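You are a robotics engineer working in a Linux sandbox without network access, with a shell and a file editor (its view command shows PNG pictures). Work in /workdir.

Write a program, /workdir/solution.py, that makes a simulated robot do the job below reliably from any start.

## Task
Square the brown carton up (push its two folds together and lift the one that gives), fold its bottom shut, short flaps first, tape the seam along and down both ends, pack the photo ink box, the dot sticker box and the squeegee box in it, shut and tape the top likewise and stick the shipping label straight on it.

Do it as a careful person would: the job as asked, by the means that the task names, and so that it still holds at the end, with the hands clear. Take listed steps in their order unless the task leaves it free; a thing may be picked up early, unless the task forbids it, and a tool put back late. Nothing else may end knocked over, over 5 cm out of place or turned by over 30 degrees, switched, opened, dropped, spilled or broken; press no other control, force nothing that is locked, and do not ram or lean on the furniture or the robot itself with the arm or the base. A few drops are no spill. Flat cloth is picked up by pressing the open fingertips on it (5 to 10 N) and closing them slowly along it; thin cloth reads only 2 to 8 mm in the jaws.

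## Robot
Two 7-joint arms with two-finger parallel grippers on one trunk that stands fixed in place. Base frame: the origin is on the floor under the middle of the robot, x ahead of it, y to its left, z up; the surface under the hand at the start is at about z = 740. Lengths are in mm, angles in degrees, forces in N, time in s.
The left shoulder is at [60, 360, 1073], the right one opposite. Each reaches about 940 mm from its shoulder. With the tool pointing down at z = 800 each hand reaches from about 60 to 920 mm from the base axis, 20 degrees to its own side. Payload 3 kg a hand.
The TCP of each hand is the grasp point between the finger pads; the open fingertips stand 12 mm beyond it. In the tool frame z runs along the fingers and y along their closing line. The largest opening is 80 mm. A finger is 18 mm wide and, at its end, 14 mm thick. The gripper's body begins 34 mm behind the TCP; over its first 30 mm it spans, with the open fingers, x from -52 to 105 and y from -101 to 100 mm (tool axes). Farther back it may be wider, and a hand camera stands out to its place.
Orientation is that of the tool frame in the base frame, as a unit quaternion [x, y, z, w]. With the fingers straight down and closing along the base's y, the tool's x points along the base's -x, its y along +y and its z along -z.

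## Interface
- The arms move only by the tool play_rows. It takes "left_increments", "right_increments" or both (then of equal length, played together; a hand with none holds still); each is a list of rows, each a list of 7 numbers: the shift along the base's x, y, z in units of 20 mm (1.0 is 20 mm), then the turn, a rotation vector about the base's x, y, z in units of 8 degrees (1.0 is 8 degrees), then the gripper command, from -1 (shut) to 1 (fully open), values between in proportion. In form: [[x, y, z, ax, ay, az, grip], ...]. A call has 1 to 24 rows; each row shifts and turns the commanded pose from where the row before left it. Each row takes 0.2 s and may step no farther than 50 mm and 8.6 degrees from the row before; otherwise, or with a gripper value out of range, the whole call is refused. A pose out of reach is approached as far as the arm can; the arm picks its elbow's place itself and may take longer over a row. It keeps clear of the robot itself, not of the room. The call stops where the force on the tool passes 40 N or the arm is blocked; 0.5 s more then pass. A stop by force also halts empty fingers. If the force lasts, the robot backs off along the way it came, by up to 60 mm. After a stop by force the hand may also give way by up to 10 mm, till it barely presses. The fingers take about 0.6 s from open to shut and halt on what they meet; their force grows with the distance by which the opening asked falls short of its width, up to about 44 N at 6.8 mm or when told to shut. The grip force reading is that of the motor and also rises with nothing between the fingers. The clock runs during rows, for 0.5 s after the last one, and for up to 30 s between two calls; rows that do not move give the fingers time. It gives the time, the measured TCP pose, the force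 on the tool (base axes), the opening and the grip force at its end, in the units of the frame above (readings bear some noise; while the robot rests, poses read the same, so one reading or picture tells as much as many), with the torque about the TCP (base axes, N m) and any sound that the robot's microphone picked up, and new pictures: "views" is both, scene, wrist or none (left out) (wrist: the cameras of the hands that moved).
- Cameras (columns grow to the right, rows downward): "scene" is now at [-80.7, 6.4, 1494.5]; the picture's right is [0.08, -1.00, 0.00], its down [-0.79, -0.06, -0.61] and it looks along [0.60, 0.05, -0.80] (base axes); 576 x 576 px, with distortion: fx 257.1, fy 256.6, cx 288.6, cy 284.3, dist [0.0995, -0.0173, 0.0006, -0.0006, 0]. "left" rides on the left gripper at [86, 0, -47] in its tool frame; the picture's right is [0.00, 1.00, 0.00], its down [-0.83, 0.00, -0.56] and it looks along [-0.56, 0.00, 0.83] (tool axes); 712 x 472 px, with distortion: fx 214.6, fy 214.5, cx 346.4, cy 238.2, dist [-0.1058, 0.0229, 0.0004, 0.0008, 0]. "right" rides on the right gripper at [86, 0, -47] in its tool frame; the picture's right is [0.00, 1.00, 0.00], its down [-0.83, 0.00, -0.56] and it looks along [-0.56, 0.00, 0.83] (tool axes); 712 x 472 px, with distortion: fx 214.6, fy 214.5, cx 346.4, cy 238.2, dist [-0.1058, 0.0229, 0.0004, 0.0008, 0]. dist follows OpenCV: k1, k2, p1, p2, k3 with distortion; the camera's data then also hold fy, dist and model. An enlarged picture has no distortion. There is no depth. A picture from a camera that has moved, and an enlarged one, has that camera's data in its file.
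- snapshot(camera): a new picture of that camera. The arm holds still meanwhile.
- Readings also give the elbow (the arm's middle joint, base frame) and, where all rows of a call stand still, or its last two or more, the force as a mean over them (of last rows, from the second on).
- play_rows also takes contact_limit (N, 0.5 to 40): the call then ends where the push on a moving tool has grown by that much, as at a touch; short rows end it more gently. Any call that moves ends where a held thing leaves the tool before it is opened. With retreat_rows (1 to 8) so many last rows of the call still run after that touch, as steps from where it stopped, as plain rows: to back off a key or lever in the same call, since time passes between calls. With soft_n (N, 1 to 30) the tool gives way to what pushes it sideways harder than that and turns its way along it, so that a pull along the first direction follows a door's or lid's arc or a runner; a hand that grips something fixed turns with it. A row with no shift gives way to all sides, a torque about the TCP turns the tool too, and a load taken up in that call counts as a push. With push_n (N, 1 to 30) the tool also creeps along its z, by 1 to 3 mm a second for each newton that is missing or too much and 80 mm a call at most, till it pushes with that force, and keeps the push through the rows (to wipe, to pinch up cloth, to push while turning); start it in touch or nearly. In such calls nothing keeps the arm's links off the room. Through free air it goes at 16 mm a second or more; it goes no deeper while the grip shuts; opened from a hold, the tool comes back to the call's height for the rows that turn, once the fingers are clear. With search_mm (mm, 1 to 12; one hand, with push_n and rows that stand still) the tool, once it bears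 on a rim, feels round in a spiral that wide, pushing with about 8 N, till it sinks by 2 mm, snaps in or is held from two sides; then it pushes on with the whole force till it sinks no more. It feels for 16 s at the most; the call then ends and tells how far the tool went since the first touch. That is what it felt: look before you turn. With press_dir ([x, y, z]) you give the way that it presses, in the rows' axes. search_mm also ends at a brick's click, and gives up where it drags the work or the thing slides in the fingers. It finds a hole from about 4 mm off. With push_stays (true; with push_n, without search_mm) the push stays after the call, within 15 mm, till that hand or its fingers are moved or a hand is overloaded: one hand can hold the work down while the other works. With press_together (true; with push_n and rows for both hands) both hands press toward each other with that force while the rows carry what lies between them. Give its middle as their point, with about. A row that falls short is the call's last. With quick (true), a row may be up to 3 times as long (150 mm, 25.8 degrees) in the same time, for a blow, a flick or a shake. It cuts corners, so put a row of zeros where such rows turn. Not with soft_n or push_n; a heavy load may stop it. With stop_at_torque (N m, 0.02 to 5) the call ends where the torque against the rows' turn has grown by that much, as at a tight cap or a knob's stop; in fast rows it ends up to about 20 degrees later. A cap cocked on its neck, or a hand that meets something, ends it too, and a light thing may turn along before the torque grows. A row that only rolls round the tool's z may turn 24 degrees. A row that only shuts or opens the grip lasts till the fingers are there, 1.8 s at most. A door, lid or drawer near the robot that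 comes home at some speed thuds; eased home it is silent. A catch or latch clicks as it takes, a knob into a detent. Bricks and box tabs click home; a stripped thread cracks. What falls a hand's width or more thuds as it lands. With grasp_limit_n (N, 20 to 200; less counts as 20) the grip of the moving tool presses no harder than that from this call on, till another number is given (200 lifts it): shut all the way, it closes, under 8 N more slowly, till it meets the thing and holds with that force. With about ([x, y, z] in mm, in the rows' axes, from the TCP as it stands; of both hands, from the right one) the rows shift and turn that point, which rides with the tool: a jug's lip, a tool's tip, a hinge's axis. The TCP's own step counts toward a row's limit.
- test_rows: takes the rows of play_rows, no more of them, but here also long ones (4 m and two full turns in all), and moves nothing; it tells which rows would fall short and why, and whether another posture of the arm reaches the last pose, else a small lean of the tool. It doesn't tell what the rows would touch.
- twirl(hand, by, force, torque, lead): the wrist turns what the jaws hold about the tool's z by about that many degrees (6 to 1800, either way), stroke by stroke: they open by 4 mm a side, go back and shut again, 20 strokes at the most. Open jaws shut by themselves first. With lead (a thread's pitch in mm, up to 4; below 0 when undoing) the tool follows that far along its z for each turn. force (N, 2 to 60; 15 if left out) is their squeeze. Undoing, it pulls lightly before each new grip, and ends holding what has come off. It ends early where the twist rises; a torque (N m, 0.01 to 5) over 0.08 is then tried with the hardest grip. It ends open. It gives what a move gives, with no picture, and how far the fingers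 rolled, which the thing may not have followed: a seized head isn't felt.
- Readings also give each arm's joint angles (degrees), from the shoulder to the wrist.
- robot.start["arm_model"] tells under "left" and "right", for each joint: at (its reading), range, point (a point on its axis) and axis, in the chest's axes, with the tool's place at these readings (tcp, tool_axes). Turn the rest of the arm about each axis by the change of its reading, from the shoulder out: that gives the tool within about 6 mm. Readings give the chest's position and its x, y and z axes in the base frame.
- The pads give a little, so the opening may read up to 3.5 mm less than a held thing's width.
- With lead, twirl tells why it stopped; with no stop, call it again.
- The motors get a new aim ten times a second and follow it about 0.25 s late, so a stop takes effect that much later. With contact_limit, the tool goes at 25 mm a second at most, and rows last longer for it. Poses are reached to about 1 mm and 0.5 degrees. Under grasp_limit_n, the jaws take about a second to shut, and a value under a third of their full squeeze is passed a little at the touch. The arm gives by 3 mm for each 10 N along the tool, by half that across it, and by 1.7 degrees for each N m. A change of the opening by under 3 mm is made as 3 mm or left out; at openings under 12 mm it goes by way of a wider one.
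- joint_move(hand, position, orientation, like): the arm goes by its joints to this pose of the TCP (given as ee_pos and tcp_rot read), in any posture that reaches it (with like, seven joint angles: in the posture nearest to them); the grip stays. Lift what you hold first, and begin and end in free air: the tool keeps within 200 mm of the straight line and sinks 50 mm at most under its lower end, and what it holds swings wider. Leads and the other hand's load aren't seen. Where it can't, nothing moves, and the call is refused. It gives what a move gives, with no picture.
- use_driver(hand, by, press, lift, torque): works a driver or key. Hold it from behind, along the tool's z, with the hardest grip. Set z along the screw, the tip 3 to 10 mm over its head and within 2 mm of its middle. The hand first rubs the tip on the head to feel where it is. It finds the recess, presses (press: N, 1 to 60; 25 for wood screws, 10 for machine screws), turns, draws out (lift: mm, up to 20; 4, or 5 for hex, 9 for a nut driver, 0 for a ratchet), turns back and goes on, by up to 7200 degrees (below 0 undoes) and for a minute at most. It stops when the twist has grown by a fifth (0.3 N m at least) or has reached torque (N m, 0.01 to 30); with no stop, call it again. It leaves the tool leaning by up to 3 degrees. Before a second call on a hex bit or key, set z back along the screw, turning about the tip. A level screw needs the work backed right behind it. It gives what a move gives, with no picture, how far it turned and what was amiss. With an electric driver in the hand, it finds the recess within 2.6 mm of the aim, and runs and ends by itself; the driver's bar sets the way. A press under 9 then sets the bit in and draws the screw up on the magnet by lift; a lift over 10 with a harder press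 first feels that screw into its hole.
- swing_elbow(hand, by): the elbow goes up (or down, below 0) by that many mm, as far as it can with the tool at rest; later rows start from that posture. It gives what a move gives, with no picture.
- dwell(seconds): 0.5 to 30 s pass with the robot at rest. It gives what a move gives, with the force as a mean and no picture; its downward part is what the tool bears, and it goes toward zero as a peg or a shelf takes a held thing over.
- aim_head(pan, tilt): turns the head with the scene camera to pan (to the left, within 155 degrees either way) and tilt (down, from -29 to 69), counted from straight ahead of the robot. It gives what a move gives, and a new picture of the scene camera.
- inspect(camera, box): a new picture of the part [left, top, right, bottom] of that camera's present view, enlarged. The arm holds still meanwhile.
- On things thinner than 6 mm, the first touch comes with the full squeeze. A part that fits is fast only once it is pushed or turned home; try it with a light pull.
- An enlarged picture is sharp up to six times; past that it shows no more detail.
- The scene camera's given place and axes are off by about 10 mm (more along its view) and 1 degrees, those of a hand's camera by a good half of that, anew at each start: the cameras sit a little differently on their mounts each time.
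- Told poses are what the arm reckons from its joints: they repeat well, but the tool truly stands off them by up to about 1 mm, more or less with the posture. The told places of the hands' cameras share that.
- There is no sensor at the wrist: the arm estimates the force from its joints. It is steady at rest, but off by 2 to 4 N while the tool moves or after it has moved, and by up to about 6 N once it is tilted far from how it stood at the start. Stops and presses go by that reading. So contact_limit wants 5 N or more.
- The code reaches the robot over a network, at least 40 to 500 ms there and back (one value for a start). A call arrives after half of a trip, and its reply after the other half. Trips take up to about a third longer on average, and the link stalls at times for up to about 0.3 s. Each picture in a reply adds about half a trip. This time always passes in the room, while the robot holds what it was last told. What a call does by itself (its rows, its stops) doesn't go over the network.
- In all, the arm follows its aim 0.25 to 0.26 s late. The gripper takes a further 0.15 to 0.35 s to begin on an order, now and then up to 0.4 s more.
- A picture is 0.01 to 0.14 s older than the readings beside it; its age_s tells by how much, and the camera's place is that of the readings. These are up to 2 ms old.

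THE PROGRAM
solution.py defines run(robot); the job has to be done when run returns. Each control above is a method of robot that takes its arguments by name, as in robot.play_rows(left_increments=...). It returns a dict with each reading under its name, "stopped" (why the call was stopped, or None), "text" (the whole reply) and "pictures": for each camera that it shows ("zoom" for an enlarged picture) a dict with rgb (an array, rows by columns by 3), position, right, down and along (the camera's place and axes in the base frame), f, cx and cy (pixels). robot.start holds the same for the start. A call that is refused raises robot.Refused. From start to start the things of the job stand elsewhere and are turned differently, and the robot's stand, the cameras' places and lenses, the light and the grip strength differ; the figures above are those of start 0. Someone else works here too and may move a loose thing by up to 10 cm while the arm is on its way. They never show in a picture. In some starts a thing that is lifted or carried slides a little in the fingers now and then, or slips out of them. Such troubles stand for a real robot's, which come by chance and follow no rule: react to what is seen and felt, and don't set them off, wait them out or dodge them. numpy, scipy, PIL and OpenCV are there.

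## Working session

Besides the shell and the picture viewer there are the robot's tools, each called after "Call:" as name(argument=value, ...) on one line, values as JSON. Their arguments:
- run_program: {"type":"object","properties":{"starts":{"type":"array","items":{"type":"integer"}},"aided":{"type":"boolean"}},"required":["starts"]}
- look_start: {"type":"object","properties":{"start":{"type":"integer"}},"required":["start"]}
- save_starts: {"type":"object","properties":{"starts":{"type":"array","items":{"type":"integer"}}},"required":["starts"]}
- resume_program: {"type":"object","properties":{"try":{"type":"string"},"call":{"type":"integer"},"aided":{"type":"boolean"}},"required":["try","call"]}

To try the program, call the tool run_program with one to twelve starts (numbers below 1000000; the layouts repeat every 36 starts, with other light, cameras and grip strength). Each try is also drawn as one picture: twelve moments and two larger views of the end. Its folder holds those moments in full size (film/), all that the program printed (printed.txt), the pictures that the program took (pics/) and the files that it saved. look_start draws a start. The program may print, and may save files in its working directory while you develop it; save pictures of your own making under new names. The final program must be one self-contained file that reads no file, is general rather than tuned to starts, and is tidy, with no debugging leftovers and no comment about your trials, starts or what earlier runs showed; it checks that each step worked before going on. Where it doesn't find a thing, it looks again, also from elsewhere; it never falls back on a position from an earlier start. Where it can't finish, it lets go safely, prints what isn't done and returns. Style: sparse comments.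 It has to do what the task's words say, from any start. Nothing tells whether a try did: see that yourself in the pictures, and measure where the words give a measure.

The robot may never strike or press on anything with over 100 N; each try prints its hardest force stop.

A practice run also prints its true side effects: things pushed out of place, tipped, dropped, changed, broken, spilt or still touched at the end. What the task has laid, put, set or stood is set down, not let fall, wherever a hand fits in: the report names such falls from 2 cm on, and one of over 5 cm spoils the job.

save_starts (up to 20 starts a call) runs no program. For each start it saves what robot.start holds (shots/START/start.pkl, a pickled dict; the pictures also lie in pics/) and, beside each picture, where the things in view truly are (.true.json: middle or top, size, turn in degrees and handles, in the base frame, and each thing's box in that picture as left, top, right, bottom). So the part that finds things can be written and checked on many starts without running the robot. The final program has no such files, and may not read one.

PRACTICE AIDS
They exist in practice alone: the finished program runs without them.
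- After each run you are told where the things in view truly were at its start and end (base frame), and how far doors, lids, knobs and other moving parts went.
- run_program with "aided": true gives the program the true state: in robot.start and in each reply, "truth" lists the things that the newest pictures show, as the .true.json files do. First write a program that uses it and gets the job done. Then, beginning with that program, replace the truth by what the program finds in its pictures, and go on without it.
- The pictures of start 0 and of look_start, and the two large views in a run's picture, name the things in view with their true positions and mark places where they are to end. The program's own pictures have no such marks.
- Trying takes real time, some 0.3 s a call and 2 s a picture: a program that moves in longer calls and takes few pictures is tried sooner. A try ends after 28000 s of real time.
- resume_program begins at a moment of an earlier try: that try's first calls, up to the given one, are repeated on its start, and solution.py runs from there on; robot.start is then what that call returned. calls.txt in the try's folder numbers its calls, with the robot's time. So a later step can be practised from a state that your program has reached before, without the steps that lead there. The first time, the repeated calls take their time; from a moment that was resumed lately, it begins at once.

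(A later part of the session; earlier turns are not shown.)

Call:
run_program(starts=[3,5,12,18,20,22,27,33], aided=true)

```text
start 3: the program ran to its end; ended at 149 s after 92 calls; force stops 1, the hardest at 48 N; side effects: order right is still touched; order left is still touched; picture: runs/064_start3/film.png
truly, at the start (base frame, mm): brown carton middle [618.0, -17.0, 742.0], turned -68.0 degrees; photo ink box middle [508.0, 138.0, 761.0], turned -166.0 degrees; brown carton inside top [577.0, -34.0, 818.0], turned -68.0 degrees; dot sticker box middle [474.0, 251.0, 759.0], turned -147.0 degrees; squeegee box middle [850.0, 36.0, 752.0], turned -173.0 degrees; shipping label middle [591.0, 281.0, 815.0], turned -30.0 degrees; brown carton back bottom flap middle [593.0, -189.0, 751.0], turned to 0.0 degrees (shut 90.0, open 0.0); brown carton back wall middle [675.0, -156.0, 751.0], turned to 178.0 degrees (shut 90.0, open 0.0); label feeder middle [604.0, 304.0, 777.0], turned -30.0 degrees; brown carton front bottom flap middle [536.0, -51.0, 742.0], turned to 0.0 degrees (shut 90.0, open 0.0); brown carton left bottom flap middle [528.0, -21.0, 748.0], turned to 0.0 degrees (shut 90.0, open 0.0); brown carton back top flap middle [757.0, -122.0, 751.0], turned to 0.0 degrees (shut 90.0, open 0.0); brown carton left wall middle [607.0, 11.0, 748.0], turned to 2.0 degrees (shut 90.0, open 0.0); brown carton front top flap middle [700.0, 17.0, 742.0], turned to 0.0 degrees (shut 90.0, open 0.0); brown carton left top flap middle [685.0, 43.0, 748.0], turned to 0.0 degrees (shut 90.0, open 0.0); door lever middle [644.0, 731.0, 1021.0], turned to -0.0 degrees (shut 0.0, open 40.0)
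truly, at the end (base frame, mm): brown carton middle [582.0, -95.0, 778.0], turned -52.0 degrees; photo ink box middle [504.0, 132.0, 761.0], turned 44.0 degrees; brown carton inside top [530.0, -102.0, 850.0], turned -52.0 degrees; dot sticker box middle [474.0, 251.0, 759.0], turned -147.0 degrees; squeegee box middle [771.0, 61.0, 752.0], turned -161.0 degrees; shipping label middle [591.0, 281.0, 815.0], turned -30.0 degrees; brown carton left wall middle [563.0, -71.0, 774.0], turned to 2.2 degrees (shut 90.0, open 0.0); brown carton back wall middle [667.0, -203.0, 838.0], turned to 177.8 degrees (shut 90.0, open 0.0); brown carton left bottom flap middle [496.0, -123.0, 774.0], turned to 0.0 degrees (shut 90.0, open 0.0); brown carton left top flap middle [629.0, -18.0, 774.0], turned to 0.0 degrees (shut 90.0, open 0.0); brown carton front bottom flap middle [512.0, -150.0, 778.0], turned to 0.1 degrees (shut 90.0, open 0.0); brown carton front top flap middle [651.0, -40.0, 778.0], turned to 0.0 degrees (shut 90.0, open 0.0); brown carton back top flap middle [737.0, -148.0, 838.0], turned to 0.0 degrees (shut 90.0, open 0.0); brown carton back bottom flap middle [597.0, -258.0, 838.0], turned to 0.0 degrees (shut 90.0, open 0.0); red tape gun middle [910.0, -233.0, 769.0], turned 50.0 degrees; grey pressure roller middle [1019.0, -390.0, 765.0], turned 45.0 degrees
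truly, parts that move: brown carton back bottom flap turns from 90 (shut) to 0 (open) degrees: 0 at the start, 0 to 0 on the way, 0 at the end; brown carton back wall turns from 90 (shut) to 0 (open) degrees: 178 at the start, 177.8 to 178 on the way, 177.8 at the end; brown carton front bottom flap turns from 90 (shut) to 0 (open) degrees: 0 at the start, 0 to 0.1 on the way, 0.1 at the end; brown carton left bottom flap turns from 90 (shut) to 0 (open) degrees: 0 at the start, 0 to 0 on the way, 0 at the end; brown carton back top flap turns from 90 (shut) to 0 (open) degrees: 0 at the start, 0 to 0 on the way, 0 at the end; brown carton left wall turns from 90 (shut) to 0 (open) degrees: 2 at the start, 2 to 2.2 on the way, 2.2 at the end; brown carton front top flap turns from 90 (shut) to 0 (open) degrees: 0 at the start, 0 to 0 on the way, 0 at the end; brown carton left top flap turns from 90 (shut) to 0 (open) degrees: 0 at the start, 0 to 0 on the way, 0 at the end
ABORT 2 open_up Trouble('stopped in row 8 (left hand): the force on the tool passed its limit at 48 N (the readings are from after the stop); the commanded pose is now the measured one') [('open_up', 530), ('play', 204)]
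last step 2 t 147.7 real 167

start 5: the program ran to its end; ended at 756 s after 469 calls; force stops 0; side effects: none; picture: runs/064_start5/film.png
truly, at the start (base frame, mm): brown carton middle [563.0, -90.0, 742.0], turned -42.0 degrees; photo ink box middle [356.0, -49.0, 761.0], turned 55.0 degrees; brown carton inside top [533.0, -124.0, 818.0], turned -42.0 degrees; dot sticker box middle [460.0, 61.0, 759.0], turned -20.0 degrees; squeegee box middle [743.0, -20.0, 752.0], turned -47.0 degrees; shipping label middle [567.0, 115.0, 815.0], turned -36.0 degrees; label feeder middle [583.0, 136.0, 777.0], turned -36.0 degrees; brown carton back bottom flap middle [615.0, -257.0, 751.0], turned to 0.0 degrees (shut 90.0, open 0.0); brown carton back wall middle [674.0, -191.0, 751.0], turned to 178.0 degrees (shut 90.0, open 0.0); brown carton front bottom flap middle [504.0, -156.0, 742.0], turned to 0.0 degrees (shut 90.0, open 0.0); brown carton left bottom flap middle [484.0, -133.0, 748.0], turned to 0.0 degrees (shut 90.0, open 0.0); brown carton left top flap middle [598.0, -7.0, 748.0], turned to 0.0 degrees (shut 90.0, open 0.0); brown carton left wall middle [541.0, -70.0, 748.0], turned to 2.0 degrees (shut 90.0, open 0.0); brown carton front top flap middle [623.0, -25.0, 742.0], turned to 0.0 degrees (shut 90.0, open 0.0); brown carton back top flap middle [734.0, -125.0, 751.0], turned to 0.0 degrees (shut 90.0, open 0.0); carton leaflet middle [908.0, 34.0, 873.0], turned -41.0 degrees
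truly, at the end (base frame, mm): brown carton middle [635.0, -183.0, 792.0], turned -68.0 degrees; shipping label middle [532.0, -232.0, 845.0], turned -158.0 degrees; brown carton right top flap middle [589.0, -279.0, 839.0], turned to 89.9 degrees (shut 90.0, open 0.0); brown carton back top flap middle [530.0, -232.0, 843.0], turned to 90.2 degrees (shut 90.0, open 0.0); brown carton front top flap middle [599.0, -197.0, 843.0], turned to 90.2 degrees (shut 90.0, open 0.0); brown carton left top flap middle [541.0, -150.0, 839.0], turned to 89.9 degrees (shut 90.0, open 0.0); brown carton right wall middle [604.0, -314.0, 792.0], turned to 87.4 degrees (shut 90.0, open 0.0); brown carton left wall middle [525.0, -115.0, 792.0], turned to 87.4 degrees (shut 90.0, open 0.0); brown carton back wall middle [495.0, -246.0, 792.0], turned to 92.6 degrees (shut 90.0, open 0.0); brown carton back bottom flap middle [530.0, -232.0, 742.0], turned to 90.0 degrees (shut 90.0, open 0.0); label feeder middle [583.0, 136.0, 777.0], turned -36.0 degrees; red tape gun middle [876.0, -407.0, 769.0], turned 50.0 degrees
truly, parts that move: brown carton back bottom flap turns from 90 (shut) to 0 (open) degrees: 0 at the start, -2.1 to 90.3 on the way, 90 at the end; brown carton back wall turns from 90 (shut) to 0 (open) degrees: 178 at the start, 45.8 to 178 on the way, 92.6 at the end; brown carton front bottom flap turns from 90 (shut) to 0 (open) degrees: 0 at the start, -3 to 90.3 on the way, 90 at the end; brown carton left bottom flap turns from 90 (shut) to 0 (open) degrees: 0 at the start, -3.6 to 124.9 on the way, 89.7 at the end; brown carton left top flap turns from 90 (shut) to 0 (open) degrees: 0 at the start, -123.4 to 125.2 on the way, 89.9 at the end; brown carton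 left wall turns from 90 (shut) to 0 (open) degrees: 2 at the start, 2 to 134.2 on the way, 87.4 at the end; brown carton front top flap turns from 90 (shut) to 0 (open) degrees: 0 at the start, -120.8 to 90.3 on the way, 90.2 at the end; brown carton back top flap turns from 90 (shut) to 0 (open) degrees: 0 at the start, -117 to 90.3 on the way, 90.2 at the end
last step 22 t 753.1 real 928

start 12: the program ran to its end; ended at 232 s after 142 calls; force stops 0; side effects: none; picture: runs/064_start12/film.png
truly, at the start (base frame, mm): brown carton middle [642.0, -204.0, 742.0], turned -61.0 degrees; photo ink box middle [452.0, -116.0, 761.0], turned 68.0 degrees; brown carton inside top [603.0, -225.0, 819.0], turned -61.0 degrees; dot sticker box middle [507.0, -3.0, 759.0], turned -69.0 degrees; squeegee box middle [777.0, -19.0, 752.0], turned -43.0 degrees; shipping label middle [610.0, 59.0, 815.0], turned -53.0 degrees; label feeder middle [631.0, 74.0, 777.0], turned -53.0 degrees; brown carton left bottom flap middle [553.0, -218.0, 748.0], turned to 0.0 degrees (shut 90.0, open 0.0); brown carton front bottom flap middle [564.0, -246.0, 742.0], turned to -0.0 degrees (shut 90.0, open 0.0); brown carton back bottom flap middle [636.0, -378.0, 751.0], turned to 0.0 degrees (shut 90.0, open 0.0); light switch rocker middle [943.0, 236.0, 1193.0], turned to 7.0 degrees (shut -7.0, open 7.0); brown carton left wall middle [628.0, -177.0, 748.0], turned to 2.0 degrees (shut 90.0, open 0.0); brown carton left top flap middle [703.0, -137.0, 748.0], turned to 0.0 degrees (shut 90.0, open 0.0); carton leaflet middle [965.0, 49.0, 873.0], turned -47.0 degrees; brown carton back wall middle [714.0, -335.0, 751.0], turned to 178.0 degrees (shut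 90.0, open 0.0); brown carton front top flap middle [720.0, -161.0, 742.0], turned to -0.0 degrees (shut 90.0, open 0.0)
truly, at the end (base frame, mm): brown carton middle [542.0, -228.0, 866.0], turned -63.0 degrees; photo ink box middle [424.0, -101.0, 761.0], turned 29.0 degrees; brown carton inside top [610.0, -193.0, 911.0], turned -63.0 degrees; dot sticker box middle [507.0, -3.0, 759.0], turned -69.0 degrees; squeegee box middle [779.0, -27.0, 752.0], turned -176.0 degrees; shipping label middle [610.0, 59.0, 815.0], turned -53.0 degrees; brown carton left bottom flap middle [578.0, -130.0, 930.0], turned to 64.4 degrees (shut 90.0, open 0.0); brown carton right bottom flap middle [644.0, -259.0, 929.0], turned to 65.1 degrees (shut 90.0, open 0.0); brown carton right wall middle [659.0, -290.0, 866.0], turned to 88.8 degrees (shut 90.0, open 0.0); brown carton left wall middle [564.0, -99.0, 866.0], turned to 88.8 degrees (shut 90.0, open 0.0); brown carton back bottom flap middle [680.0, -162.0, 955.0], turned to 0.2 degrees (shut 90.0, open 0.0); brown carton front bottom flap middle [542.0, -228.0, 955.0], turned to 0.2 degrees (shut 90.0, open 0.0); brown carton back wall middle [681.0, -162.0, 866.0], turned to 91.2 degrees (shut 90.0, open 0.0); brown carton right top flap middle [659.0, -290.0, 782.0], turned to 0.0 degrees (shut 90.0, open 0.0); brown carton left top flap middle [564.0, -99.0, 782.0], turned to 0.0 degrees (shut 90.0, open 0.0); label feeder middle [631.0, 74.0, 777.0], turned -53.0 degrees
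truly, parts that move: brown carton left bottom flap turns from 90 (shut) to 0 (open) degrees: 0 at the start, -1.9 to 125.2 on the way, 64.4 at the end; brown carton front bottom flap turns from 90 (shut) to 0 (open) degrees: -0 at the start, -0.4 to 0.5 on the way, 0.2 at the end; brown carton back bottom flap turns from 90 (shut) to 0 (open) degrees: 0 at the start, -2 to 1.4 on the way, 0.2 at the end; light switch rocker turns from -7 (shut) to 7 (open) degrees: 7 at the start, 7 to 7 on the way, 7 at the end; brown carton left wall turns from 90 (shut) to 0 (open) degrees: 2 at the start, 2 to 133.8 on the way, 88.8 at the end; brown carton left top flap turns from 90 (shut) to 0 (open) degrees: 0 at the start, 0 to 0 on the way, 0 at the end; brown carton back wall turns from 90 (shut) to 0 (open) degrees: 178 at the start, 46.2 to 178 on the way, 91.2 at the end; brown carton front top flap turns from 90 (shut) to 0 (open) degrees: -0 at the start, -0 to 1.3 on the way, 0.6 at the end
ABORT 6 fold_long Trouble('no posture fits the move') [('fold_long', 579), ('hover', 508), ('loud', 966), ('enter', 281)]
last step 6 t 227.7 real 260

start 18: the program ran to its end; ended at 125 s after 99 calls; force stops 0; side effects: none; picture: runs/064_start18/film.png
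truly, at the start (base frame, mm): brown carton middle [605.0, -71.0, 742.0], turned -62.0 degrees; photo ink box middle [395.0, 13.0, 761.0], turned 122.0 degrees; brown carton inside top [566.0, -92.0, 818.0], turned -62.0 degrees; dot sticker box middle [477.0, 98.0, 759.0], turned -124.0 degrees; squeegee box middle [806.0, -17.0, 752.0], turned -115.0 degrees; shipping label middle [610.0, 221.0, 815.0], turned -40.0 degrees; label feeder middle [627.0, 241.0, 777.0], turned -40.0 degrees; brown carton back bottom flap middle [597.0, -245.0, 751.0], turned to 0.0 degrees (shut 90.0, open 0.0); brown carton front bottom flap middle [527.0, -113.0, 742.0], turned to 0.0 degrees (shut 90.0, open 0.0); brown carton left bottom flap middle [516.0, -84.0, 748.0], turned to 0.0 degrees (shut 90.0, open 0.0); brown carton back wall middle [675.0, -204.0, 751.0], turned to 178.0 degrees (shut 90.0, open 0.0); brown carton left wall middle [591.0, -45.0, 748.0], turned to 2.0 degrees (shut 90.0, open 0.0); brown carton left top flap middle [666.0, -5.0, 748.0], turned to 0.0 degrees (shut 90.0, open 0.0); brown carton back top flap middle [754.0, -162.0, 751.0], turned to 0.0 degrees (shut 90.0, open 0.0); brown carton front top flap middle [684.0, -30.0, 742.0], turned to 0.0 degrees (shut 90.0, open 0.0); light switch rocker middle [908.0, 342.0, 1193.0], turned to 7.0 degrees (shut -7.0, open 7.0)
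truly, at the end (base frame, mm): brown carton middle [530.0, -151.0, 866.0], turned -59.0 degrees; photo ink box middle [395.0, 13.0, 761.0], turned 122.0 degrees; brown carton inside top [596.0, -111.0, 911.0], turned -59.0 degrees; dot sticker box middle [477.0, 98.0, 759.0], turned -124.0 degrees; squeegee box middle [806.0, -17.0, 752.0], turned -115.0 degrees; shipping label middle [610.0, 221.0, 815.0], turned -40.0 degrees; brown carton right bottom flap middle [635.0, -175.0, 930.0], turned to 64.3 degrees (shut 90.0, open 0.0); brown carton left bottom flap middle [559.0, -51.0, 931.0], turned to 62.7 degrees (shut 90.0, open 0.0); brown carton right wall middle [652.0, -205.0, 866.0], turned to 88.2 degrees (shut 90.0, open 0.0); brown carton left wall middle [542.0, -21.0, 866.0], turned to 88.2 degrees (shut 90.0, open 0.0); brown carton back bottom flap middle [664.0, -76.0, 955.0], turned to -0.1 degrees (shut 90.0, open 0.0); brown carton front bottom flap middle [530.0, -151.0, 955.0], turned to 0.1 degrees (shut 90.0, open 0.0); brown carton back wall middle [664.0, -76.0, 866.0], turned to 91.8 degrees (shut 90.0, open 0.0); brown carton right top flap middle [652.0, -205.0, 782.0], turned to -0.0 degrees (shut 90.0, open 0.0); brown carton left top flap middle [542.0, -21.0, 782.0], turned to 0.0 degrees (shut 90.0, open 0.0); brown carton back top flap middle [664.0, -76.0, 778.0], turned to 0.2 degrees (shut 90.0, open 0.0)
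truly, parts that move: brown carton back bottom flap turns from 90 (shut) to 0 (open) degrees: 0 at the start, -2 to 1.6 on the way, -0.1 at the end; brown carton front bottom flap turns from 90 (shut) to 0 (open) degrees: 0 at the start, -0.1 to 0.3 on the way, 0.1 at the end; brown carton left bottom flap turns from 90 (shut) to 0 (open) degrees: 0 at the start, -2.9 to 123.1 on the way, 62.7 at the end; brown carton back wall turns from 90 (shut) to 0 (open) degrees: 178 at the start, 45.8 to 178 on the way, 91.8 at the end; brown carton left wall turns from 90 (shut) to 0 (open) degrees: 2 at the start, 2 to 134.2 on the way, 88.2 at the end; brown carton left top flap turns from 90 (shut) to 0 (open) degrees: 0 at the start, 0 to 0 on the way, 0 at the end; brown carton back top flap turns from 90 (shut) to 0 (open) degrees: 0 at the start, 0 to 0.2 on the way, 0.2 at the end; brown carton front top flap turns from 90 (shut) to 0 (open) degrees: 0 at the start, 0 to 1.4 on the way, 0.4 at the end
ABORT 6 fold_long Trouble('no posture fits the move') [('fold_long', 579), ('hover', 508), ('loud', 966), ('enter', 281)]
last step 6 t 123.0 real 166

start 20: the program crashed; ended at 6 s after 7 calls; force stops 0; side effects: none; picture: runs/064_start20/film.png
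truly, at the start (base frame, mm): brown carton middle [622.0, -246.0, 742.0], turned -43.0 degrees; photo ink box middle [447.0, -147.0, 761.0], turned 131.0 degrees; brown carton inside top [592.0, -278.0, 818.0], turned -43.0 degrees; dot sticker box middle [570.0, -47.0, 759.0], turned 140.0 degrees; squeegee box middle [825.0, -72.0, 752.0], turned -166.0 degrees; shipping label middle [620.0, 45.0, 815.0], turned -39.0 degrees; label feeder middle [637.0, 65.0, 777.0], turned -39.0 degrees; brown carton left bottom flap middle [542.0, -287.0, 748.0], turned to 0.0 degrees (shut 90.0, open 0.0); brown carton front bottom flap middle [561.0, -310.0, 742.0], turned to 0.0 degrees (shut 90.0, open 0.0); brown carton back bottom flap middle [670.0, -413.0, 751.0], turned to 0.0 degrees (shut 90.0, open 0.0); brown carton left wall middle [600.0, -225.0, 748.0], turned to 2.0 degrees (shut 90.0, open 0.0); brown carton left top flap middle [659.0, -163.0, 748.0], turned to 0.0 degrees (shut 90.0, open 0.0); brown carton back wall middle [731.0, -349.0, 751.0], turned to 178.0 degrees (shut 90.0, open 0.0); brown carton front top flap middle [683.0, -181.0, 742.0], turned to 0.0 degrees (shut 90.0, open 0.0)
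truly, at the end (base frame, mm): brown carton middle [622.0, -246.0, 742.0], turned -43.0 degrees; photo ink box middle [447.0, -147.0, 761.0], turned 131.0 degrees; brown carton inside top [592.0, -278.0, 818.0], turned -43.0 degrees; dot sticker box middle [570.0, -47.0, 759.0], turned 140.0 degrees; squeegee box middle [825.0, -72.0, 752.0], turned -166.0 degrees; shipping label middle [620.0, 45.0, 815.0], turned -39.0 degrees; door lever middle [715.0, 519.0, 1021.0], turned to -0.0 degrees (shut 0.0, open 40.0); brown carton back bottom flap middle [670.0, -413.0, 751.0], turned to 0.0 degrees (shut 90.0, open 0.0); door middle [511.0, 723.0, 999.0], turned to 0.0 degrees (shut 0.0, open 100.0); brown carton front bottom flap middle [561.0, -310.0, 742.0], turned to 0.0 degrees (shut 90.0, open 0.0); brown carton left bottom flap middle [542.0, -287.0, 748.0], turned to 0.0 degrees (shut 90.0, open 0.0); brown carton back wall middle [731.0, -349.0, 751.0], turned to 178.0 degrees (shut 90.0, open 0.0); brown carton left wall middle [600.0, -225.0, 748.0], turned to 2.0 degrees (shut 90.0, open 0.0)
truly, parts that move: brown carton left bottom flap turns from 90 (shut) to 0 (open) degrees: 0 at the start, 0 to 0 on the way, 0 at the end; brown carton front bottom flap turns from 90 (shut) to 0 (open) degrees: 0 at the start, 0 to 0 on the way, 0 at the end; brown carton back bottom flap turns from 90 (shut) to 0 (open) degrees: 0 at the start, 0 to 0 on the way, 0 at the end; brown carton left wall turns from 90 (shut) to 0 (open) degrees: 2 at the start, 2 to 2 on the way, 2 at the end; brown carton left top flap turns from 90 (shut) to 0 (open) degrees: 0 at the start, 0 to 0 on the way, 0 at the end; brown carton back wall turns from 90 (shut) to 0 (open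) degrees: 178 at the start, 178 to 178 on the way, 178 at the end; brown carton front top flap turns from 90 (shut) to 0 (open) degrees: 0 at the start, 0 to 0 on the way, 0 at the end; door lever turns from 0 (shut) to 40 (open) degrees: -0 at the start, -0 to -0 on the way, -0 at the end
Traceback (most recent call last):
  File "solution.py", line 992, in run
    def run(robot): dev_run(robot,)
                    ~~~~~~~^^^^^^^^
  File "solution.py", line 974, in dev_run
    else: job.eye.survey(job)
          ~~~~~~~~~~~~~~^^^^^
  File "solution.py", line 914, in survey
    bot.ready([{h:camera_hand(job.place(280 if h=='left' else 330,170),heading(a),20,330)}],950); s.shoot('survey',None,0,(h,))
    ~~~~~~~~~^^^^^^^^^^^^^^^^^^^^^^^^^^^^^^^^^^^^^^^^^^^^^^^^^^^^^^^^^^^^^^^^^^^^^^^^^^^^^^^^^^^
  File "solution.py", line 308, in ready
    def ready(self,steps,ceiling): self.enter(self.plan(steps,ceiling)); self.go(steps[0])
                                   ~~~~~~~~~~^^^^^^^^^^^^^^^^^^^^^^^^^^
  File "solution.py", line 966, in loud
    def loud(plan): plan and note('   plan %.0f'%plan.score,plan.order,*['%s:%s%.0f'%(h[0],'g' if w.glide else 'j' if h in plan.entry else '-',w.score) for h,w in plan.ways.items()]); enter(plan)
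                                                                                                                                                                                        ~~~~~^^^^^^
  File "solution.py", line 281, in enter
    if plan is None or plan.score<0: raise Trouble('no posture fits the move')
                                     ^^^^^^^^^^^^^^^^^^^^^^^^^^^^^^^^^^^^^^^^^
<run_path>.Trouble: no posture fits the move

start 22: the program ran to its end; ended at 106 s after 71 calls; force stops 1, the hardest at 52 N; side effects: order right is still touched; order left is still touched; picture: runs/064_start22/film.png
truly, at the start (base frame, mm): brown carton middle [577.0, -193.0, 742.0], turned -13.0 degrees; photo ink box middle [391.0, -97.0, 761.0], turned 136.0 degrees; brown carton inside top [567.0, -237.0, 818.0], turned -13.0 degrees; dot sticker box middle [446.0, -31.0, 759.0], turned -55.0 degrees; squeegee box middle [671.0, 3.0, 752.0], turned -31.0 degrees; shipping label middle [515.0, 55.0, 815.0], turned -49.0 degrees; label feeder middle [534.0, 72.0, 777.0], turned -49.0 degrees; brown carton left bottom flap middle [528.0, -269.0, 748.0], turned to 0.0 degrees (shut 90.0, open 0.0); brown carton front bottom flap middle [556.0, -280.0, 742.0], turned to 0.0 degrees (shut 90.0, open 0.0); brown carton left wall middle [548.0, -186.0, 748.0], turned to 2.0 degrees (shut 90.0, open 0.0); brown carton left top flap middle [567.0, -104.0, 748.0], turned to 0.0 degrees (shut 90.0, open 0.0); light switch rocker middle [872.0, 236.0, 1193.0], turned to 7.0 degrees (shut -7.0, open 7.0); brown carton front top flap middle [598.0, -107.0, 742.0], turned to 0.0 degrees (shut 90.0, open 0.0); brown carton back bottom flap middle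 [702.0, -315.0, 751.0], turned to 0.0 degrees (shut 90.0, open 0.0); brown carton back wall middle [723.0, -228.0, 751.0], turned to 178.0 degrees (shut 90.0, open 0.0); carton leaflet middle [924.0, 13.0, 873.0], turned -41.0 degrees
truly, at the end (base frame, mm): brown carton middle [548.0, -312.0, 776.0], turned -45.0 degrees; photo ink box middle [364.0, -112.0, 761.0], turned 33.0 degrees; brown carton inside top [499.0, -326.0, 848.0], turned -45.0 degrees; dot sticker box middle [446.0, -31.0, 759.0], turned -55.0 degrees; squeegee box middle [671.0, 3.0, 752.0], turned -31.0 degrees; shipping label middle [515.0, 55.0, 815.0], turned -49.0 degrees; brown carton left wall middle [526.0, -290.0, 772.0], turned to 2.2 degrees (shut 90.0, open 0.0); brown carton back wall middle [646.0, -410.0, 834.0], turned to 177.8 degrees (shut 90.0, open 0.0); brown carton left top flap middle [586.0, -230.0, 772.0], turned to 0.0 degrees (shut 90.0, open 0.0); brown carton left bottom flap middle [466.0, -350.0, 772.0], turned to 0.0 degrees (shut 90.0, open 0.0); brown carton front top flap middle [611.0, -249.0, 776.0], turned to 0.1 degrees (shut 90.0, open 0.0); brown carton front bottom flap middle [485.0, -374.0, 776.0], turned to 0.1 degrees (shut 90.0, open 0.0); brown carton back bottom flap middle [583.0, -473.0, 834.0], turned to 0.0 degrees (shut 90.0, open 0.0); brown carton back top flap middle [708.0, -347.0, 834.0], turned to 0.0 degrees (shut 90.0, open 0.0); red tape gun middle [874.0, -410.0, 769.0], turned 50.0 degrees; grey pressure roller middle [984.0, -567.0, 765.0], turned 45.0 degrees
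truly, parts that move: brown carton left bottom flap turns from 90 (shut) to 0 (open) degrees: 0 at the start, 0 to 0 on the way, 0 at the end; brown carton front bottom flap turns from 90 (shut) to 0 (open) degrees: 0 at the start, 0 to 0.2 on the way, 0.1 at the end; brown carton left wall turns from 90 (shut) to 0 (open) degrees: 2 at the start, 2 to 2.2 on the way, 2.2 at the end; brown carton left top flap turns from 90 (shut) to 0 (open) degrees: 0 at the start, 0 to 0 on the way, 0 at the end; light switch rocker turns from -7 (shut) to 7 (open) degrees: 7 at the start, 7 to 7 on the way, 7 at the end; brown carton front top flap turns from 90 (shut) to 0 (open) degrees: 0 at the start, 0 to 0.1 on the way, 0.1 at the end; brown carton back bottom flap turns from 90 (shut) to 0 (open) degrees: 0 at the start, 0 to 0 on the way, 0 at the end; brown carton back wall turns from 90 (shut) to 0 (open) degrees: 178 at the start, 177.8 to 178 on the way, 177.8 at the end
ABORT 2 open_up Trouble('stopped in row 8 (left hand): the force on the tool passed its limit at 52 N (the readings are from after the stop); the commanded pose is now the measured one') [('open_up', 530), ('play', 204)]
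last step 2 t 105.4 real 121

start 27: the program ran to its end; ended at 59 s after 49 calls; force stops 1, the hardest at 51 N; side effects: order right is still touched; order left is still touched; picture: runs/064_start27/film.png
truly, at the start (base frame, mm): brown carton middle [603.0, -143.0, 742.0], turned -48.0 degrees; photo ink box middle [435.0, -25.0, 761.0], turned 118.0 degrees; brown carton inside top [570.0, -173.0, 818.0], turned -48.0 degrees; dot sticker box middle [511.0, 52.0, 759.0], turned -71.0 degrees; squeegee box middle [744.0, 18.0, 752.0], turned 84.0 degrees; shipping label middle [600.0, 147.0, 815.0], turned -49.0 degrees; label feeder middle [619.0, 164.0, 777.0], turned -49.0 degrees; brown carton left bottom flap middle [520.0, -178.0, 748.0], turned to 0.0 degrees (shut 90.0, open 0.0); brown carton front bottom flap middle [537.0, -203.0, 742.0], turned to 0.0 degrees (shut 90.0, open 0.0); brown carton back bottom flap middle [638.0, -314.0, 751.0], turned to 0.0 degrees (shut 90.0, open 0.0); brown carton left wall middle [582.0, -121.0, 748.0], turned to 2.0 degrees (shut 90.0, open 0.0); brown carton back wall middle [704.0, -254.0, 751.0], turned to 178.0 degrees (shut 90.0, open 0.0); door lever middle [644.0, 589.0, 1021.0], turned to -0.0 degrees (shut 0.0, open 40.0); brown carton left top flap middle [645.0, -63.0, 748.0], turned to 0.0 degrees (shut 90.0, open 0.0); light switch rocker middle [908.0, 271.0, 1193.0], turned to 7.0 degrees (shut -7.0, open 7.0); brown carton front top flap middle [668.0, -83.0, 742.0], turned to 0.0 degrees (shut 90.0, open 0.0)
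truly, at the end (base frame, mm): brown carton middle [567.0, -245.0, 776.0], turned -45.0 degrees; photo ink box middle [435.0, -25.0, 761.0], turned 118.0 degrees; brown carton inside top [518.0, -258.0, 849.0], turned -45.0 degrees; dot sticker box middle [511.0, 52.0, 759.0], turned -71.0 degrees; squeegee box middle [744.0, 18.0, 752.0], turned 84.0 degrees; shipping label middle [600.0, 147.0, 815.0], turned -49.0 degrees; brown carton left wall middle [546.0, -223.0, 773.0], turned to 2.3 degrees (shut 90.0, open 0.0); brown carton back wall middle [665.0, -343.0, 835.0], turned to 177.7 degrees (shut 90.0, open 0.0); brown carton left bottom flap middle [485.0, -282.0, 773.0], turned to 0.0 degrees (shut 90.0, open 0.0); brown carton left top flap middle [606.0, -163.0, 773.0], turned to 0.0 degrees (shut 90.0, open 0.0); brown carton front bottom flap middle [504.0, -307.0, 776.0], turned to 0.1 degrees (shut 90.0, open 0.0); brown carton front top flap middle [631.0, -182.0, 776.0], turned to 0.0 degrees (shut 90.0, open 0.0); brown carton back top flap middle [728.0, -280.0, 835.0], turned to 0.0 degrees (shut 90.0, open 0.0); brown carton back bottom flap middle [601.0, -405.0, 835.0], turned to 0.0 degrees (shut 90.0, open 0.0); red tape gun middle [910.0, -374.0, 769.0], turned 50.0 degrees; grey pressure roller middle [1019.0, -531.0, 765.0], turned 45.0 degrees
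truly, parts that move: brown carton left bottom flap turns from 90 (shut) to 0 (open) degrees: 0 at the start, 0 to 0 on the way, 0 at the end; brown carton front bottom flap turns from 90 (shut) to 0 (open) degrees: 0 at the start, 0 to 0.1 on the way, 0.1 at the end; brown carton back bottom flap turns from 90 (shut) to 0 (open) degrees: 0 at the start, 0 to 0 on the way, 0 at the end; brown carton left wall turns from 90 (shut) to 0 (open) degrees: 2 at the start, 2 to 2.3 on the way, 2.3 at the end; brown carton back wall turns from 90 (shut) to 0 (open) degrees: 178 at the start, 177.7 to 178 on the way, 177.7 at the end; door lever turns from 0 (shut) to 40 (open) degrees: -0 at the start, -0 to -0 on the way, -0 at the end; brown carton left top flap turns from 90 (shut) to 0 (open) degrees: 0 at the start, 0 to 0 on the way, 0 at the end; light switch rocker turns from -7 (shut) to 7 (open) degrees: 7 at the start, 7 to 7 on the way, 7 at the end
ABORT 2 open_up Trouble('stopped in row 8 (left hand): the force on the tool passed its limit at 51 N (the readings are from after the stop); the commanded pose is now the measured one') [('open_up', 530), ('play', 204)]
last step 2 t 58.7 real 72

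start 33: the program ran to its end; ended at 518 s after 368 calls; force stops 0; side effects: none; picture: runs/064_start33/film.png
truly, at the start (base frame, mm): photo ink box middle [363.0, -91.0, 761.0], turned -132.0 degrees; brown carton inside top [566.0, -240.0, 818.0], turned -45.0 degrees; dot sticker box middle [496.0, -101.0, 759.0], turned 130.0 degrees; squeegee box middle [798.0, -127.0, 752.0], turned -40.0 degrees; shipping label middle [583.0, 46.0, 815.0], turned -45.0 degrees; brown carton left bottom flap middle [516.0, -247.0, 748.0], turned to 0.0 degrees (shut 90.0, open 0.0); brown carton front bottom flap middle [535.0, -271.0, 742.0], turned to 0.0 degrees (shut 90.0, open 0.0); label feeder middle [602.0, 64.0, 777.0], turned -45.0 degrees; brown carton left wall middle [576.0, -187.0, 748.0], turned to 2.0 degrees (shut 90.0, open 0.0); brown carton back bottom flap middle [641.0, -377.0, 751.0], turned to 0.0 degrees (shut 90.0, open 0.0); brown carton left top flap middle [636.0, -127.0, 748.0], turned to 0.0 degrees (shut 90.0, open 0.0); brown carton back wall middle [703.0, -315.0, 751.0], turned to 178.0 degrees (shut 90.0, open 0.0); brown carton front top flap middle [660.0, -146.0, 742.0], turned to 0.0 degrees (shut 90.0, open 0.0); brown carton back top flap middle [766.0, -252.0, 751.0], turned to 0.0 degrees (shut 90.0, open 0.0)
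truly, at the end (base frame, mm): brown carton middle [657.0, -191.0, 792.0], turned -69.0 degrees; photo ink box middle [563.0, -154.0, 768.0], turned 21.0 degrees; dot sticker box middle [589.0, -220.0, 764.0], turned -70.0 degrees; squeegee box middle [585.0, -222.0, 795.0], turned 21.0 degrees; shipping label middle [583.0, 46.0, 815.0], turned -45.0 degrees; brown carton right top flap middle [611.0, -289.0, 856.0], turned to 64.0 degrees (shut 90.0, open 0.0); brown carton right wall middle [625.0, -321.0, 792.0], turned to 87.4 degrees (shut 90.0, open 0.0); brown carton front top flap middle [688.0, -179.0, 861.0], turned to -61.3 degrees (shut 90.0, open 0.0); brown carton back top flap middle [485.0, -263.0, 863.0], turned to -58.9 degrees (shut 90.0, open 0.0); brown carton right bottom flap middle [610.0, -286.0, 745.0], turned to 89.8 degrees (shut 90.0, open 0.0); brown carton back wall middle [516.0, -252.0, 792.0], turned to 92.6 degrees (shut 90.0, open 0.0); brown carton left top flap middle [562.0, -153.0, 857.0], turned to 62.8 degrees (shut 90.0, open 0.0); brown carton back bottom flap middle [552.0, -238.0, 742.0], turned to 90.0 degrees (shut 90.0, open 0.0); brown carton left bottom flap middle [563.0, -156.0, 745.0], turned to 89.8 degrees (shut 90.0, open 0.0); brown carton left wall middle [548.0, -121.0, 792.0], turned to 87.4 degrees (shut 90.0, open 0.0); red tape gun middle [883.0, -452.0, 769.0], turned 50.0 degrees
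truly, parts that move: brown carton left bottom flap turns from 90 (shut) to 0 (open) degrees: 0 at the start, -1.4 to 122.1 on the way, 89.8 at the end; brown carton front bottom flap turns from 90 (shut) to 0 (open) degrees: 0 at the start, -3.4 to 90.3 on the way, 90.1 at the end; brown carton left wall turns from 90 (shut) to 0 (open) degrees: 2 at the start, 2 to 134 on the way, 87.4 at the end; brown carton back bottom flap turns from 90 (shut) to 0 (open) degrees: 0 at the start, -2.1 to 90.3 on the way, 90 at the end; brown carton left top flap turns from 90 (shut) to 0 (open) degrees: 0 at the start, -122 to 122.9 on the way, 62.8 at the end; brown carton back wall turns from 90 (shut) to 0 (open) degrees: 178 at the start, 46 to 178 on the way, 92.6 at the end; brown carton front top flap turns from 90 (shut) to 0 (open) degrees: 0 at the start, -120.6 to 2.5 on the way, -61.3 at the end; brown carton back top flap turns from 90 (shut) to 0 (open) degrees: 0 at the start, -116.9 to 3.2 on the way, -58.9 at the end
ABORT 16 fold_long Trouble('it found no way there; nothing moved') [('fold_long', 579), ('hover', 508), ('loud', 966), ('enter', 287), ('swing', 297), ('swing', 297), ('swing', 295)]
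last step 16 t 517.6 real 651
```

```bash
cd /workdir; for s in 3 22 27 5 12 18 33; do echo "-- $s"; grep -E "open_up:52[5-9]|open_up:53[0-1]" runs/064_start$s/dev.txt | sed -E 's/ q\[[^]]*\]//g; s/ w[0-9.]+//g' | cut -c1-190 | head -6; done; grep -n "def open_up" solution.py; for s in 12 18 33 20; do tail -5 runs/064_start$s/dev.txt | cut -c1-260; done
```

```text
-- 3
80 play t133 open_up:526 l[500, 8, 878] F[0, 2, 1] M[-0.19, 0.11, -0.09] r[754, -306, 878] F[1, 2, 2] M[-0.2, 0.01, 0.0]  
84 play t135 open_up:526 l[499, 8, 780] F[0, 2, 2] M[-0.04, 0.08, 0.02] r[755, -306, 780] F[0, 1, -1] M[-0.13, 0.07, 0.14]  
85 play t137 open_up:527 l[500, 8, 756] F[0, 2, 2] M[-0.08, 0.04, -0.12] r[754, -306, 755] F[3, 0, 1] M[0.03, 0.21, 0.08]  
86 play t139 open_up:527 l[506, 0, 755] F[-1, 2, 1] M[-0.07, -0.06, -0.04] r[746, -295, 754] F[2, -1, -1] M[0.08, 0.05, 0.01]  
87 play t140 open_up:527 l[506, 0, 755] F[-6, 8, 5] M[0.07, 0.1, -0.18] r[744, -294, 755] F[8, -6, 0] M[-0.11, 0.19, -0.17]  
88 play t145 open_up:529 l[504, 1, 755] F[-8, 10, 1] M[0.06, 0.21, -0.2] r[738, -288, 816] F[11, -11, 1] M[-0.07, 0.29, -0.25]  
-- 22
59 play t92 open_up:526 l[457, -219, 878] F[-1, -1, 0] M[0.29, -0.03, 0.14] r[744, -504, 878] F[-2, 0, 0] M[-0.02, 0.06, 0.08]  
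63 play t94 open_up:526 l[457, -219, 781] F[-1, 1, 3] M[-0.03, -0.2, 0.06] r[744, -504, 779] F[-1, -1, 1] M[0.12, 0.04, -0.02]  
64 play t96 open_up:527 l[457, -218, 757] F[1, 0, 2] M[0.09, -0.02, 0.01] r[744, -504, 755] F[-1, 2, 0] M[-0.17, -0.06, -0.03]  
65 play t97 open_up:527 l[464, -225, 755] F[0, 0, 2] M[0.14, -0.18, 0.11] r[735, -493, 754] F[0, 0, 0] M[-0.12, -0.07, -0.14]  
66 play t98 open_up:527 l[465, -227, 756] F[-7, 9, 4] M[0.06, -0.23, 0.24] r[732, -494, 756] F[6, -8, 0] M[-0.15, -0.05, -0.1]  
67 play t103 open_up:529 l[463, -224, 756] F[-10, 10, 2] M[0.14, -0.19, 0.15] r[725, -487, 816] F[8, -10, 2] M[-0.18, -0.17, 0.12]  
-- 27
36 play t44 open_up:526 l[526, -203, 879] F[0, 1, 1] M[-0.26, 0.17, -0.1] r[693, -369, 876] F[0, 0, 0] M[0.06, -0.1, -0.08]  
37 play t46 open_up:526 l[477, -152, 879] F[0, 1, 0] M[-0.14, 0.09, -0.04] r[763, -437, 876] F[1, 0, 0] M[0.15, 0.1, 0.0]  
41 play t48 open_up:526 l[477, -152, 781] F[-1, 3, -1] M[-0.4, -0.1, -0.04] r[763, -436, 779] F[1, -1, 2] M[0.15, -0.08, 0.06]  
42 play t49 open_up:527 l[476, -152, 756] F[1, 1, 1] M[-0.23, 0.23, -0.09] r[763, -436, 754] F[0, -1, -1] M[0.11, -0.08, 0.05]  
43 play t51 open_up:527 l[484, -159, 755] F[0, 1, 0] M[-0.17, 0.15, -0.01] r[753, -426, 753] F[0, 0, -1] M[0.0, -0.16, -0.04]  
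44 play t52 open_up:527 l[484, -160, 755] F[-8, 8, 2] M[-0.16, 0.2, -0.06] r[751, -426, 755] F[7, -7, -1] M[0.02, -0.12, -0.05]  
-- 5
49 play t78 open_up:526 l[420, 392, 1160] F[-2, -2, 0] M[-0.08, -0.23, -0.1] r[705, -57, 879] F[0, 0, -1] M[-0.08, -0.03, 0.05]  
50 play t82 open_up:526 l[465, -145, 877] F[2, 1, -1] M[-0.27, 0.26, -0.16] r[714, -465, 878] F[0, 1, -1] M[-0.24, 0.08, 0.05]  
54 play t85 open_up:526 l[465, -145, 780] F[-1, -1, 0] M[-0.02, -0.14, -0.02] r[715, -464, 780] F[1, 0, 0] M[-0.13, 0.13, 0.14]  
55 play t87 open_up:527 l[465, -144, 756] F[0, -1, 0] M[-0.14, 0.04, -0.02] r[714, -464, 756] F[1, 0, 1] M[-0.06, 0.14, 0.17]  
56 play t89 open_up:527 l[471, -152, 755] F[-1, -1, 0] M[0.1, -0.18, 0.01] r[705, -452, 755] F[1, 0, -1] M[-0.14, 0.1, 0.0]  
57 play t90 open_up:527 l[472, -153, 755] F[-7, 5, 3] M[0.12, -0.2, 0.12] r[703, -452, 756] F[6, -8, -1] M[-0.12, 0.12, 0.08]  
-- 12
80 play t136 open_up:526 l[555, -151, 877] F[0, -2, 0] M[0.31, 0.12, 0.1] r[776, -490, 877] F[-1, 2, 0] M[-0.3, -0.08, 0.14]  
84 play t139 open_up:526 l[556, -151, 779] F[0, 0, -2] M[0.07, 0.2, -0.12] r[776, -489, 780] F[1, 1, 1] M[-0.21, 0.09, -0.01]  
85 play t141 open_up:527 l[556, -150, 754] F[0, 0, -1] M[-0.04, -0.01, 0.05] r[776, -489, 755] F[0, 1, 0] M[-0.1, -0.06, 0.07]  
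86 play t142 open_up:527 l[561, -158, 753] F[-1, -2, 0] M[0.13, 0.04, -0.08] r[769, -478, 755] F[2, -1, -1] M[0.16, 0.1, -0.09]  
87 play t144 open_up:527 l[562, -159, 753] F[-5, 6, 2] M[0.02, 0.14, -0.25] r[767, -476, 756] F[7, -8, 0] M[0.03, 0.06, 0.25]  
88 play t149 open_up:529 l[561, -158, 753] F[-4, 6, -2] M[-0.07, -0.03, -0.19] r[760, -465, 815] F[4, -5, -1] M[-0.33, -0.07, -0.06]  
-- 18
36 play t43 open_up:526 l[540, -97, 878] F[1, 1, -1] M[-0.19, 0.11, 0.04] r[689, -279, 877] F[1, -1, 0] M[-0.02, 0.13, 0.05]  
37 play t44 open_up:526 l[497, -41, 878] F[1, 0, -2] M[-0.04, -0.06, 0.05] r[752, -354, 877] F[0, 0, 0] M[-0.19, 0.08, 0.06]  
41 play t46 open_up:526 l[497, -41, 780] F[2, 0, -1] M[-0.04, 0.08, -0.04] r[752, -353, 779] F[-1, 1, -1] M[-0.28, -0.17, 0.1]  
42 play t47 open_up:527 l[497, -41, 756] F[1, 0, -2] M[-0.12, 0.13, -0.11] r[752, -353, 754] F[1, 0, 0] M[-0.08, 0.09, 0.02]  
43 play t49 open_up:527 l[502, -48, 755] F[0, 2, -2] M[-0.06, -0.08, -0.06] r[743, -342, 754] F[0, 0, 2] M[-0.09, -0.05, 0.04]  
44 play t50 open_up:527 l[503, -49, 755] F[-7, 9, 1] M[0.08, 0.1, -0.29] r[742, -342, 756] F[7, -7, 1] M[-0.18, -0.01, 0.02]  
-- 33
58 play t82 open_up:526 l[487, -192, 879] F[1, 1, -1] M[-0.08, -0.1, -0.05] r[742, -505, 878] F[-1, -1, -2] M[0.0, -0.08, 0.04]  
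62 play t85 open_up:526 l[487, -192, 780] F[0, 0, -1] M[0.0, -0.17, 0.09] r[741, -505, 780] F[-2, 1, 0] M[-0.03, -0.12, 0.16]  
63 play t86 open_up:527 l[488, -192, 755] F[0, 1, 1] M[-0.06, -0.19, -0.06] r[742, -505, 755] F[-1, -2, -1] M[0.2, -0.1, 0.14]  
64 play t88 open_up:527 l[493, -199, 755] F[0, 0, -1] M[-0.07, -0.14, -0.1] r[732, -494, 754] F[0, -1, -1] M[0.21, 0.08, -0.02]  
65 play t89 open_up:527 l[495, -200, 756] F[-7, 8, 3] M[-0.06, 0.0, 0.04] r[731, -494, 756] F[8, -9, -1] M[0.05, 0.26, 0.05]  
66 play t94 open_up:529 l[494, -200, 755] F[-4, 7, -2] M[-0.08, 0.03, 0.15] r[723, -483, 814] F[5, -7, -1] M[0.07, -0.02, 0.04]  
523:    def open_up(self):
136 play t228 fold_short:572 l[548, -62, 1028] F[1, -1, -2] M[0.04, 0.25, -0.06] w80.1 q[67, 16, -29, 108, 16, 49, 56] r[677, -326, 1029] F[-1, 1, 1] M[-0.18, -0.19, 0.1] w80.1 q[41, 22, -45, 101, 26, 70, -40]  
   carton inv [611.5, -195.0] yaw-63.0 sk89 [64, 65, 0, 0] | moved [0, 0] 1 tilt 90
== 5 fold_short call 139 real 253 inv [611.5, -195.0] yaw-63.0 sk89 [64, 65, 0, 0]
   plan -19 ('left', 'right') l:j15 r:g15
   carton inv [611.5, -195.0] yaw-63.0 sk89 [64, 65, 0, 0] | moved [0, 0] 0 tilt 90
93 play t123 fold_short:572 l[520, 14, 1031] F[1, 0, -3] M[0.04, -0.03, 0.02] w80.0 q[39, 3, -3, 124, 6, 44, 63] r[672, -239, 1031] F[-1, -1, 0] M[0.0, -0.12, -0.04] w80.0 q[46, 22, -42, 100, 25, 70, -36]  
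   carton inv [597.0, -113.5] yaw-59.0 sk88 [63, 64, 0, 0] | moved [0, -1] 0 tilt 90
== 5 fold_short call 96 real 160 inv [597.0, -113.5] yaw-59.0 sk88 [63, 64, 0, 0]
   plan -2 ('left', 'right') l:j-2 r:g16
   carton inv [597.0, -113.5] yaw-59.0 sk88 [63, 64, 0, 0] | moved [0, 0] 0 tilt 90
362 join t516 fold_long:579 l[457, -298, 970] F[-2, 1, -1] M[-0.1, -0.3, 0.22] w79.9 q[48, 34, 14, 97, 69, 14, 50]  
362 joint_move REFUSED it found no way there; nothing moved
363 join t518 fold_long:579 l[450, -372, 1059] F[-2, 0, -2] M[-0.19, -0.16, 0.39] w79.9 q[36, 41, 36, 84, 55, 10, 38]  
363 joint_move REFUSED it found no way there; nothing moved
   carton upr [586.5, -221.5] yaw-69.0 sk93 [63, 64, -61, -59] | moved [0, 0] 0 tilt 90
   plan 20 None l:g22 r:g23
1 play t3 l[420, 390, 1160] F[0, -1, 0] M[0.16, 0.02, 0.04] w80.0 q[10, -47, -11, 150, -12, 62, 15] r[480, -520, 1059] F[0, 0, 0] M[0.1, -0.01, 0.05] w80.0 q[-7, -20, -16, 143, 3, 50, -49]  
2 play t4 l[420, 389, 1160] F[0, 0, 0] M[0.16, -0.01, 0.07] w80.0 q[10, -47, -11, 150, -12, 62, 16] r[480, -520, 1060] F[0, 0, 1] M[-0.02, -0.04, 0.0] w80.0 q[-7, -20, -16, 143, 2, 50, -48]  
   plan -50 ('left', 'right') l:g-50 r:-25
```

```bash
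cd /workdir; cat dev/x_open.py; cat runs/061*/printed.txt | cut -c1-250 | head -50
```

```text
def experiment(job):
    bot=job.bot; k=job.carton; r=bot.robot
    def hands(lt,lz,rt,rz,sq,lift=0,z=0):
        u=-k.left; R=lean(u,lt); left=k.middle+u*(sq/2-105)+Z*(lz+z)-12*R[:,2]+9*R[:,0]
        Q=lean(-u,rt,False); right=k.middle+u*(255-sq/2)+Z*(rz+lift+z)-12*Q[:,2]-9*Q[:,0]
        return dict(left=(left,R,50),right=(right,Q,50))
    first=True
    for v in VARS:
        if first: bot.ready([hands(*v,-24,0,25)],job.ceiling); first=False
        bot.go(hands(*v,-24,0,0.5),step=10); bot.go(hands(*v,-4),step=6,hold=2)
        f0=(bot.force('right')-bot.force('left'))@-k.left/2; F=[]
        def f(): return round(float((bot.force('right')-bot.force('left'))@-k.left/2-f0))
        sq=-4
        try:
            while f()<6 and sq<14: sq+=1.5; bot.go(hands(*v,sq),hold=1); F.append(f())
            F.append('lift@%.1f'%sq); bot.go(hands(*v,sq,12),step=4,hold=1); F.append(f())
            for i in range(8):
                sq+=1.5; bot.go(hands(*v,sq,12),hold=1); F.append(f())
                if f()>27: break
        except Trouble as t: F.append('stop')
        T=things(r.snapshot(camera='left')); T.update(things(r.snapshot(camera='right'))); g=lambda n:T.get('brown carton '+n,{}).get('now')
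        print(v,F,'skew',g('left wall'),g('back wall'),'tilt',T.get('brown carton',{}).get('tilt'))
        bot.go(hands(*v,2,0),step=4); bot.go(hands(*v,-24,0,0.5),step=8); bot.go(hands(*v,-24,0,25))
        T=things(r.snapshot(camera='left')); T.update(things(r.snapshot(camera='right'))); t=true_carton(T,k); k.__dict__.update(t.__dict__); print('   rest',k.skew)
VARS=[(6,4.1,-4,2.5),(6,4.1,8,8.7),(6,4.1,8,7),(6,4.1,8,10.4),(6,5.6,8,8.7),(4,2.6,8,8.7),(6,4.1,8,5),(6,4.1,2,4),(6,4.1,-4,2.5)]
(6, 4.1, -4, 2.5) [0, 0, 1, 4, 4, 7, 'lift@5.0', 5, 8, 10, 11, 13, 15, 17, 18, 21] skew 7.7 172.4 tilt 0
   rest 2.0
(6, 4.1, 8, 8.7) [0, 0, 2, 3, 5, 6, 'lift@5.0', 6, 8, 10, 11, 13, 15, 16, 18, 20] skew 7.7 172.3 tilt 0
   rest 2.0
(6, 4.1, 8, 7) [0, 0, 1, 3, 6, 'lift@3.5', 5, 6, 8, 10, 11, 12, 14, 16, 18] skew 6.9 173.1 tilt 0
   rest 2.0
(6, 4.1, 8, 10.4) [0, 1, 3, 5, 5, 8, 'lift@5.0', 7, 8, 11, 11, 14, 15, 17, 19, 21] skew 8.1 171.9 tilt 0
   rest 2.0
(6, 5.6, 8, 8.7) [0, 1, 4, 5, 7, 'lift@3.5', 6, 8, 11, 11, 13, 14, 16, 18, 20] skew 7.6 172.4 tilt 0
   rest 2.0
(4, 2.6, 8, 8.7) [1, 3, 5, 7, 'lift@2.0', 6, 8, 9, 12, 13, 15, 16, 18, 19] skew 7.5 172.5 tilt 0
   rest 2.0
(6, 4.1, 8, 5) [0, 2, 3, 5, 6, 'lift@3.5', 7, 8, 10, 12, 14, 15, 17, 19, 21] skew 2.1 178.0 tilt 2
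   rest 2.0
(6, 4.1, 2, 4) [2, 4, 6, 'lift@0.5', 6, 8, 10, 11, 13, 15, 17, 18, 21] skew 2.0 178.0 tilt 2
   rest 2.0
(6, 4.1, -4, 2.5) [2, 4, 6, 'lift@0.5', 6, 7, 9, 12, 13, 14, 17, 19, 20] skew 7.7 172.3 tilt 0
   rest 2.0
last step 19 t 230.2 real 258
```

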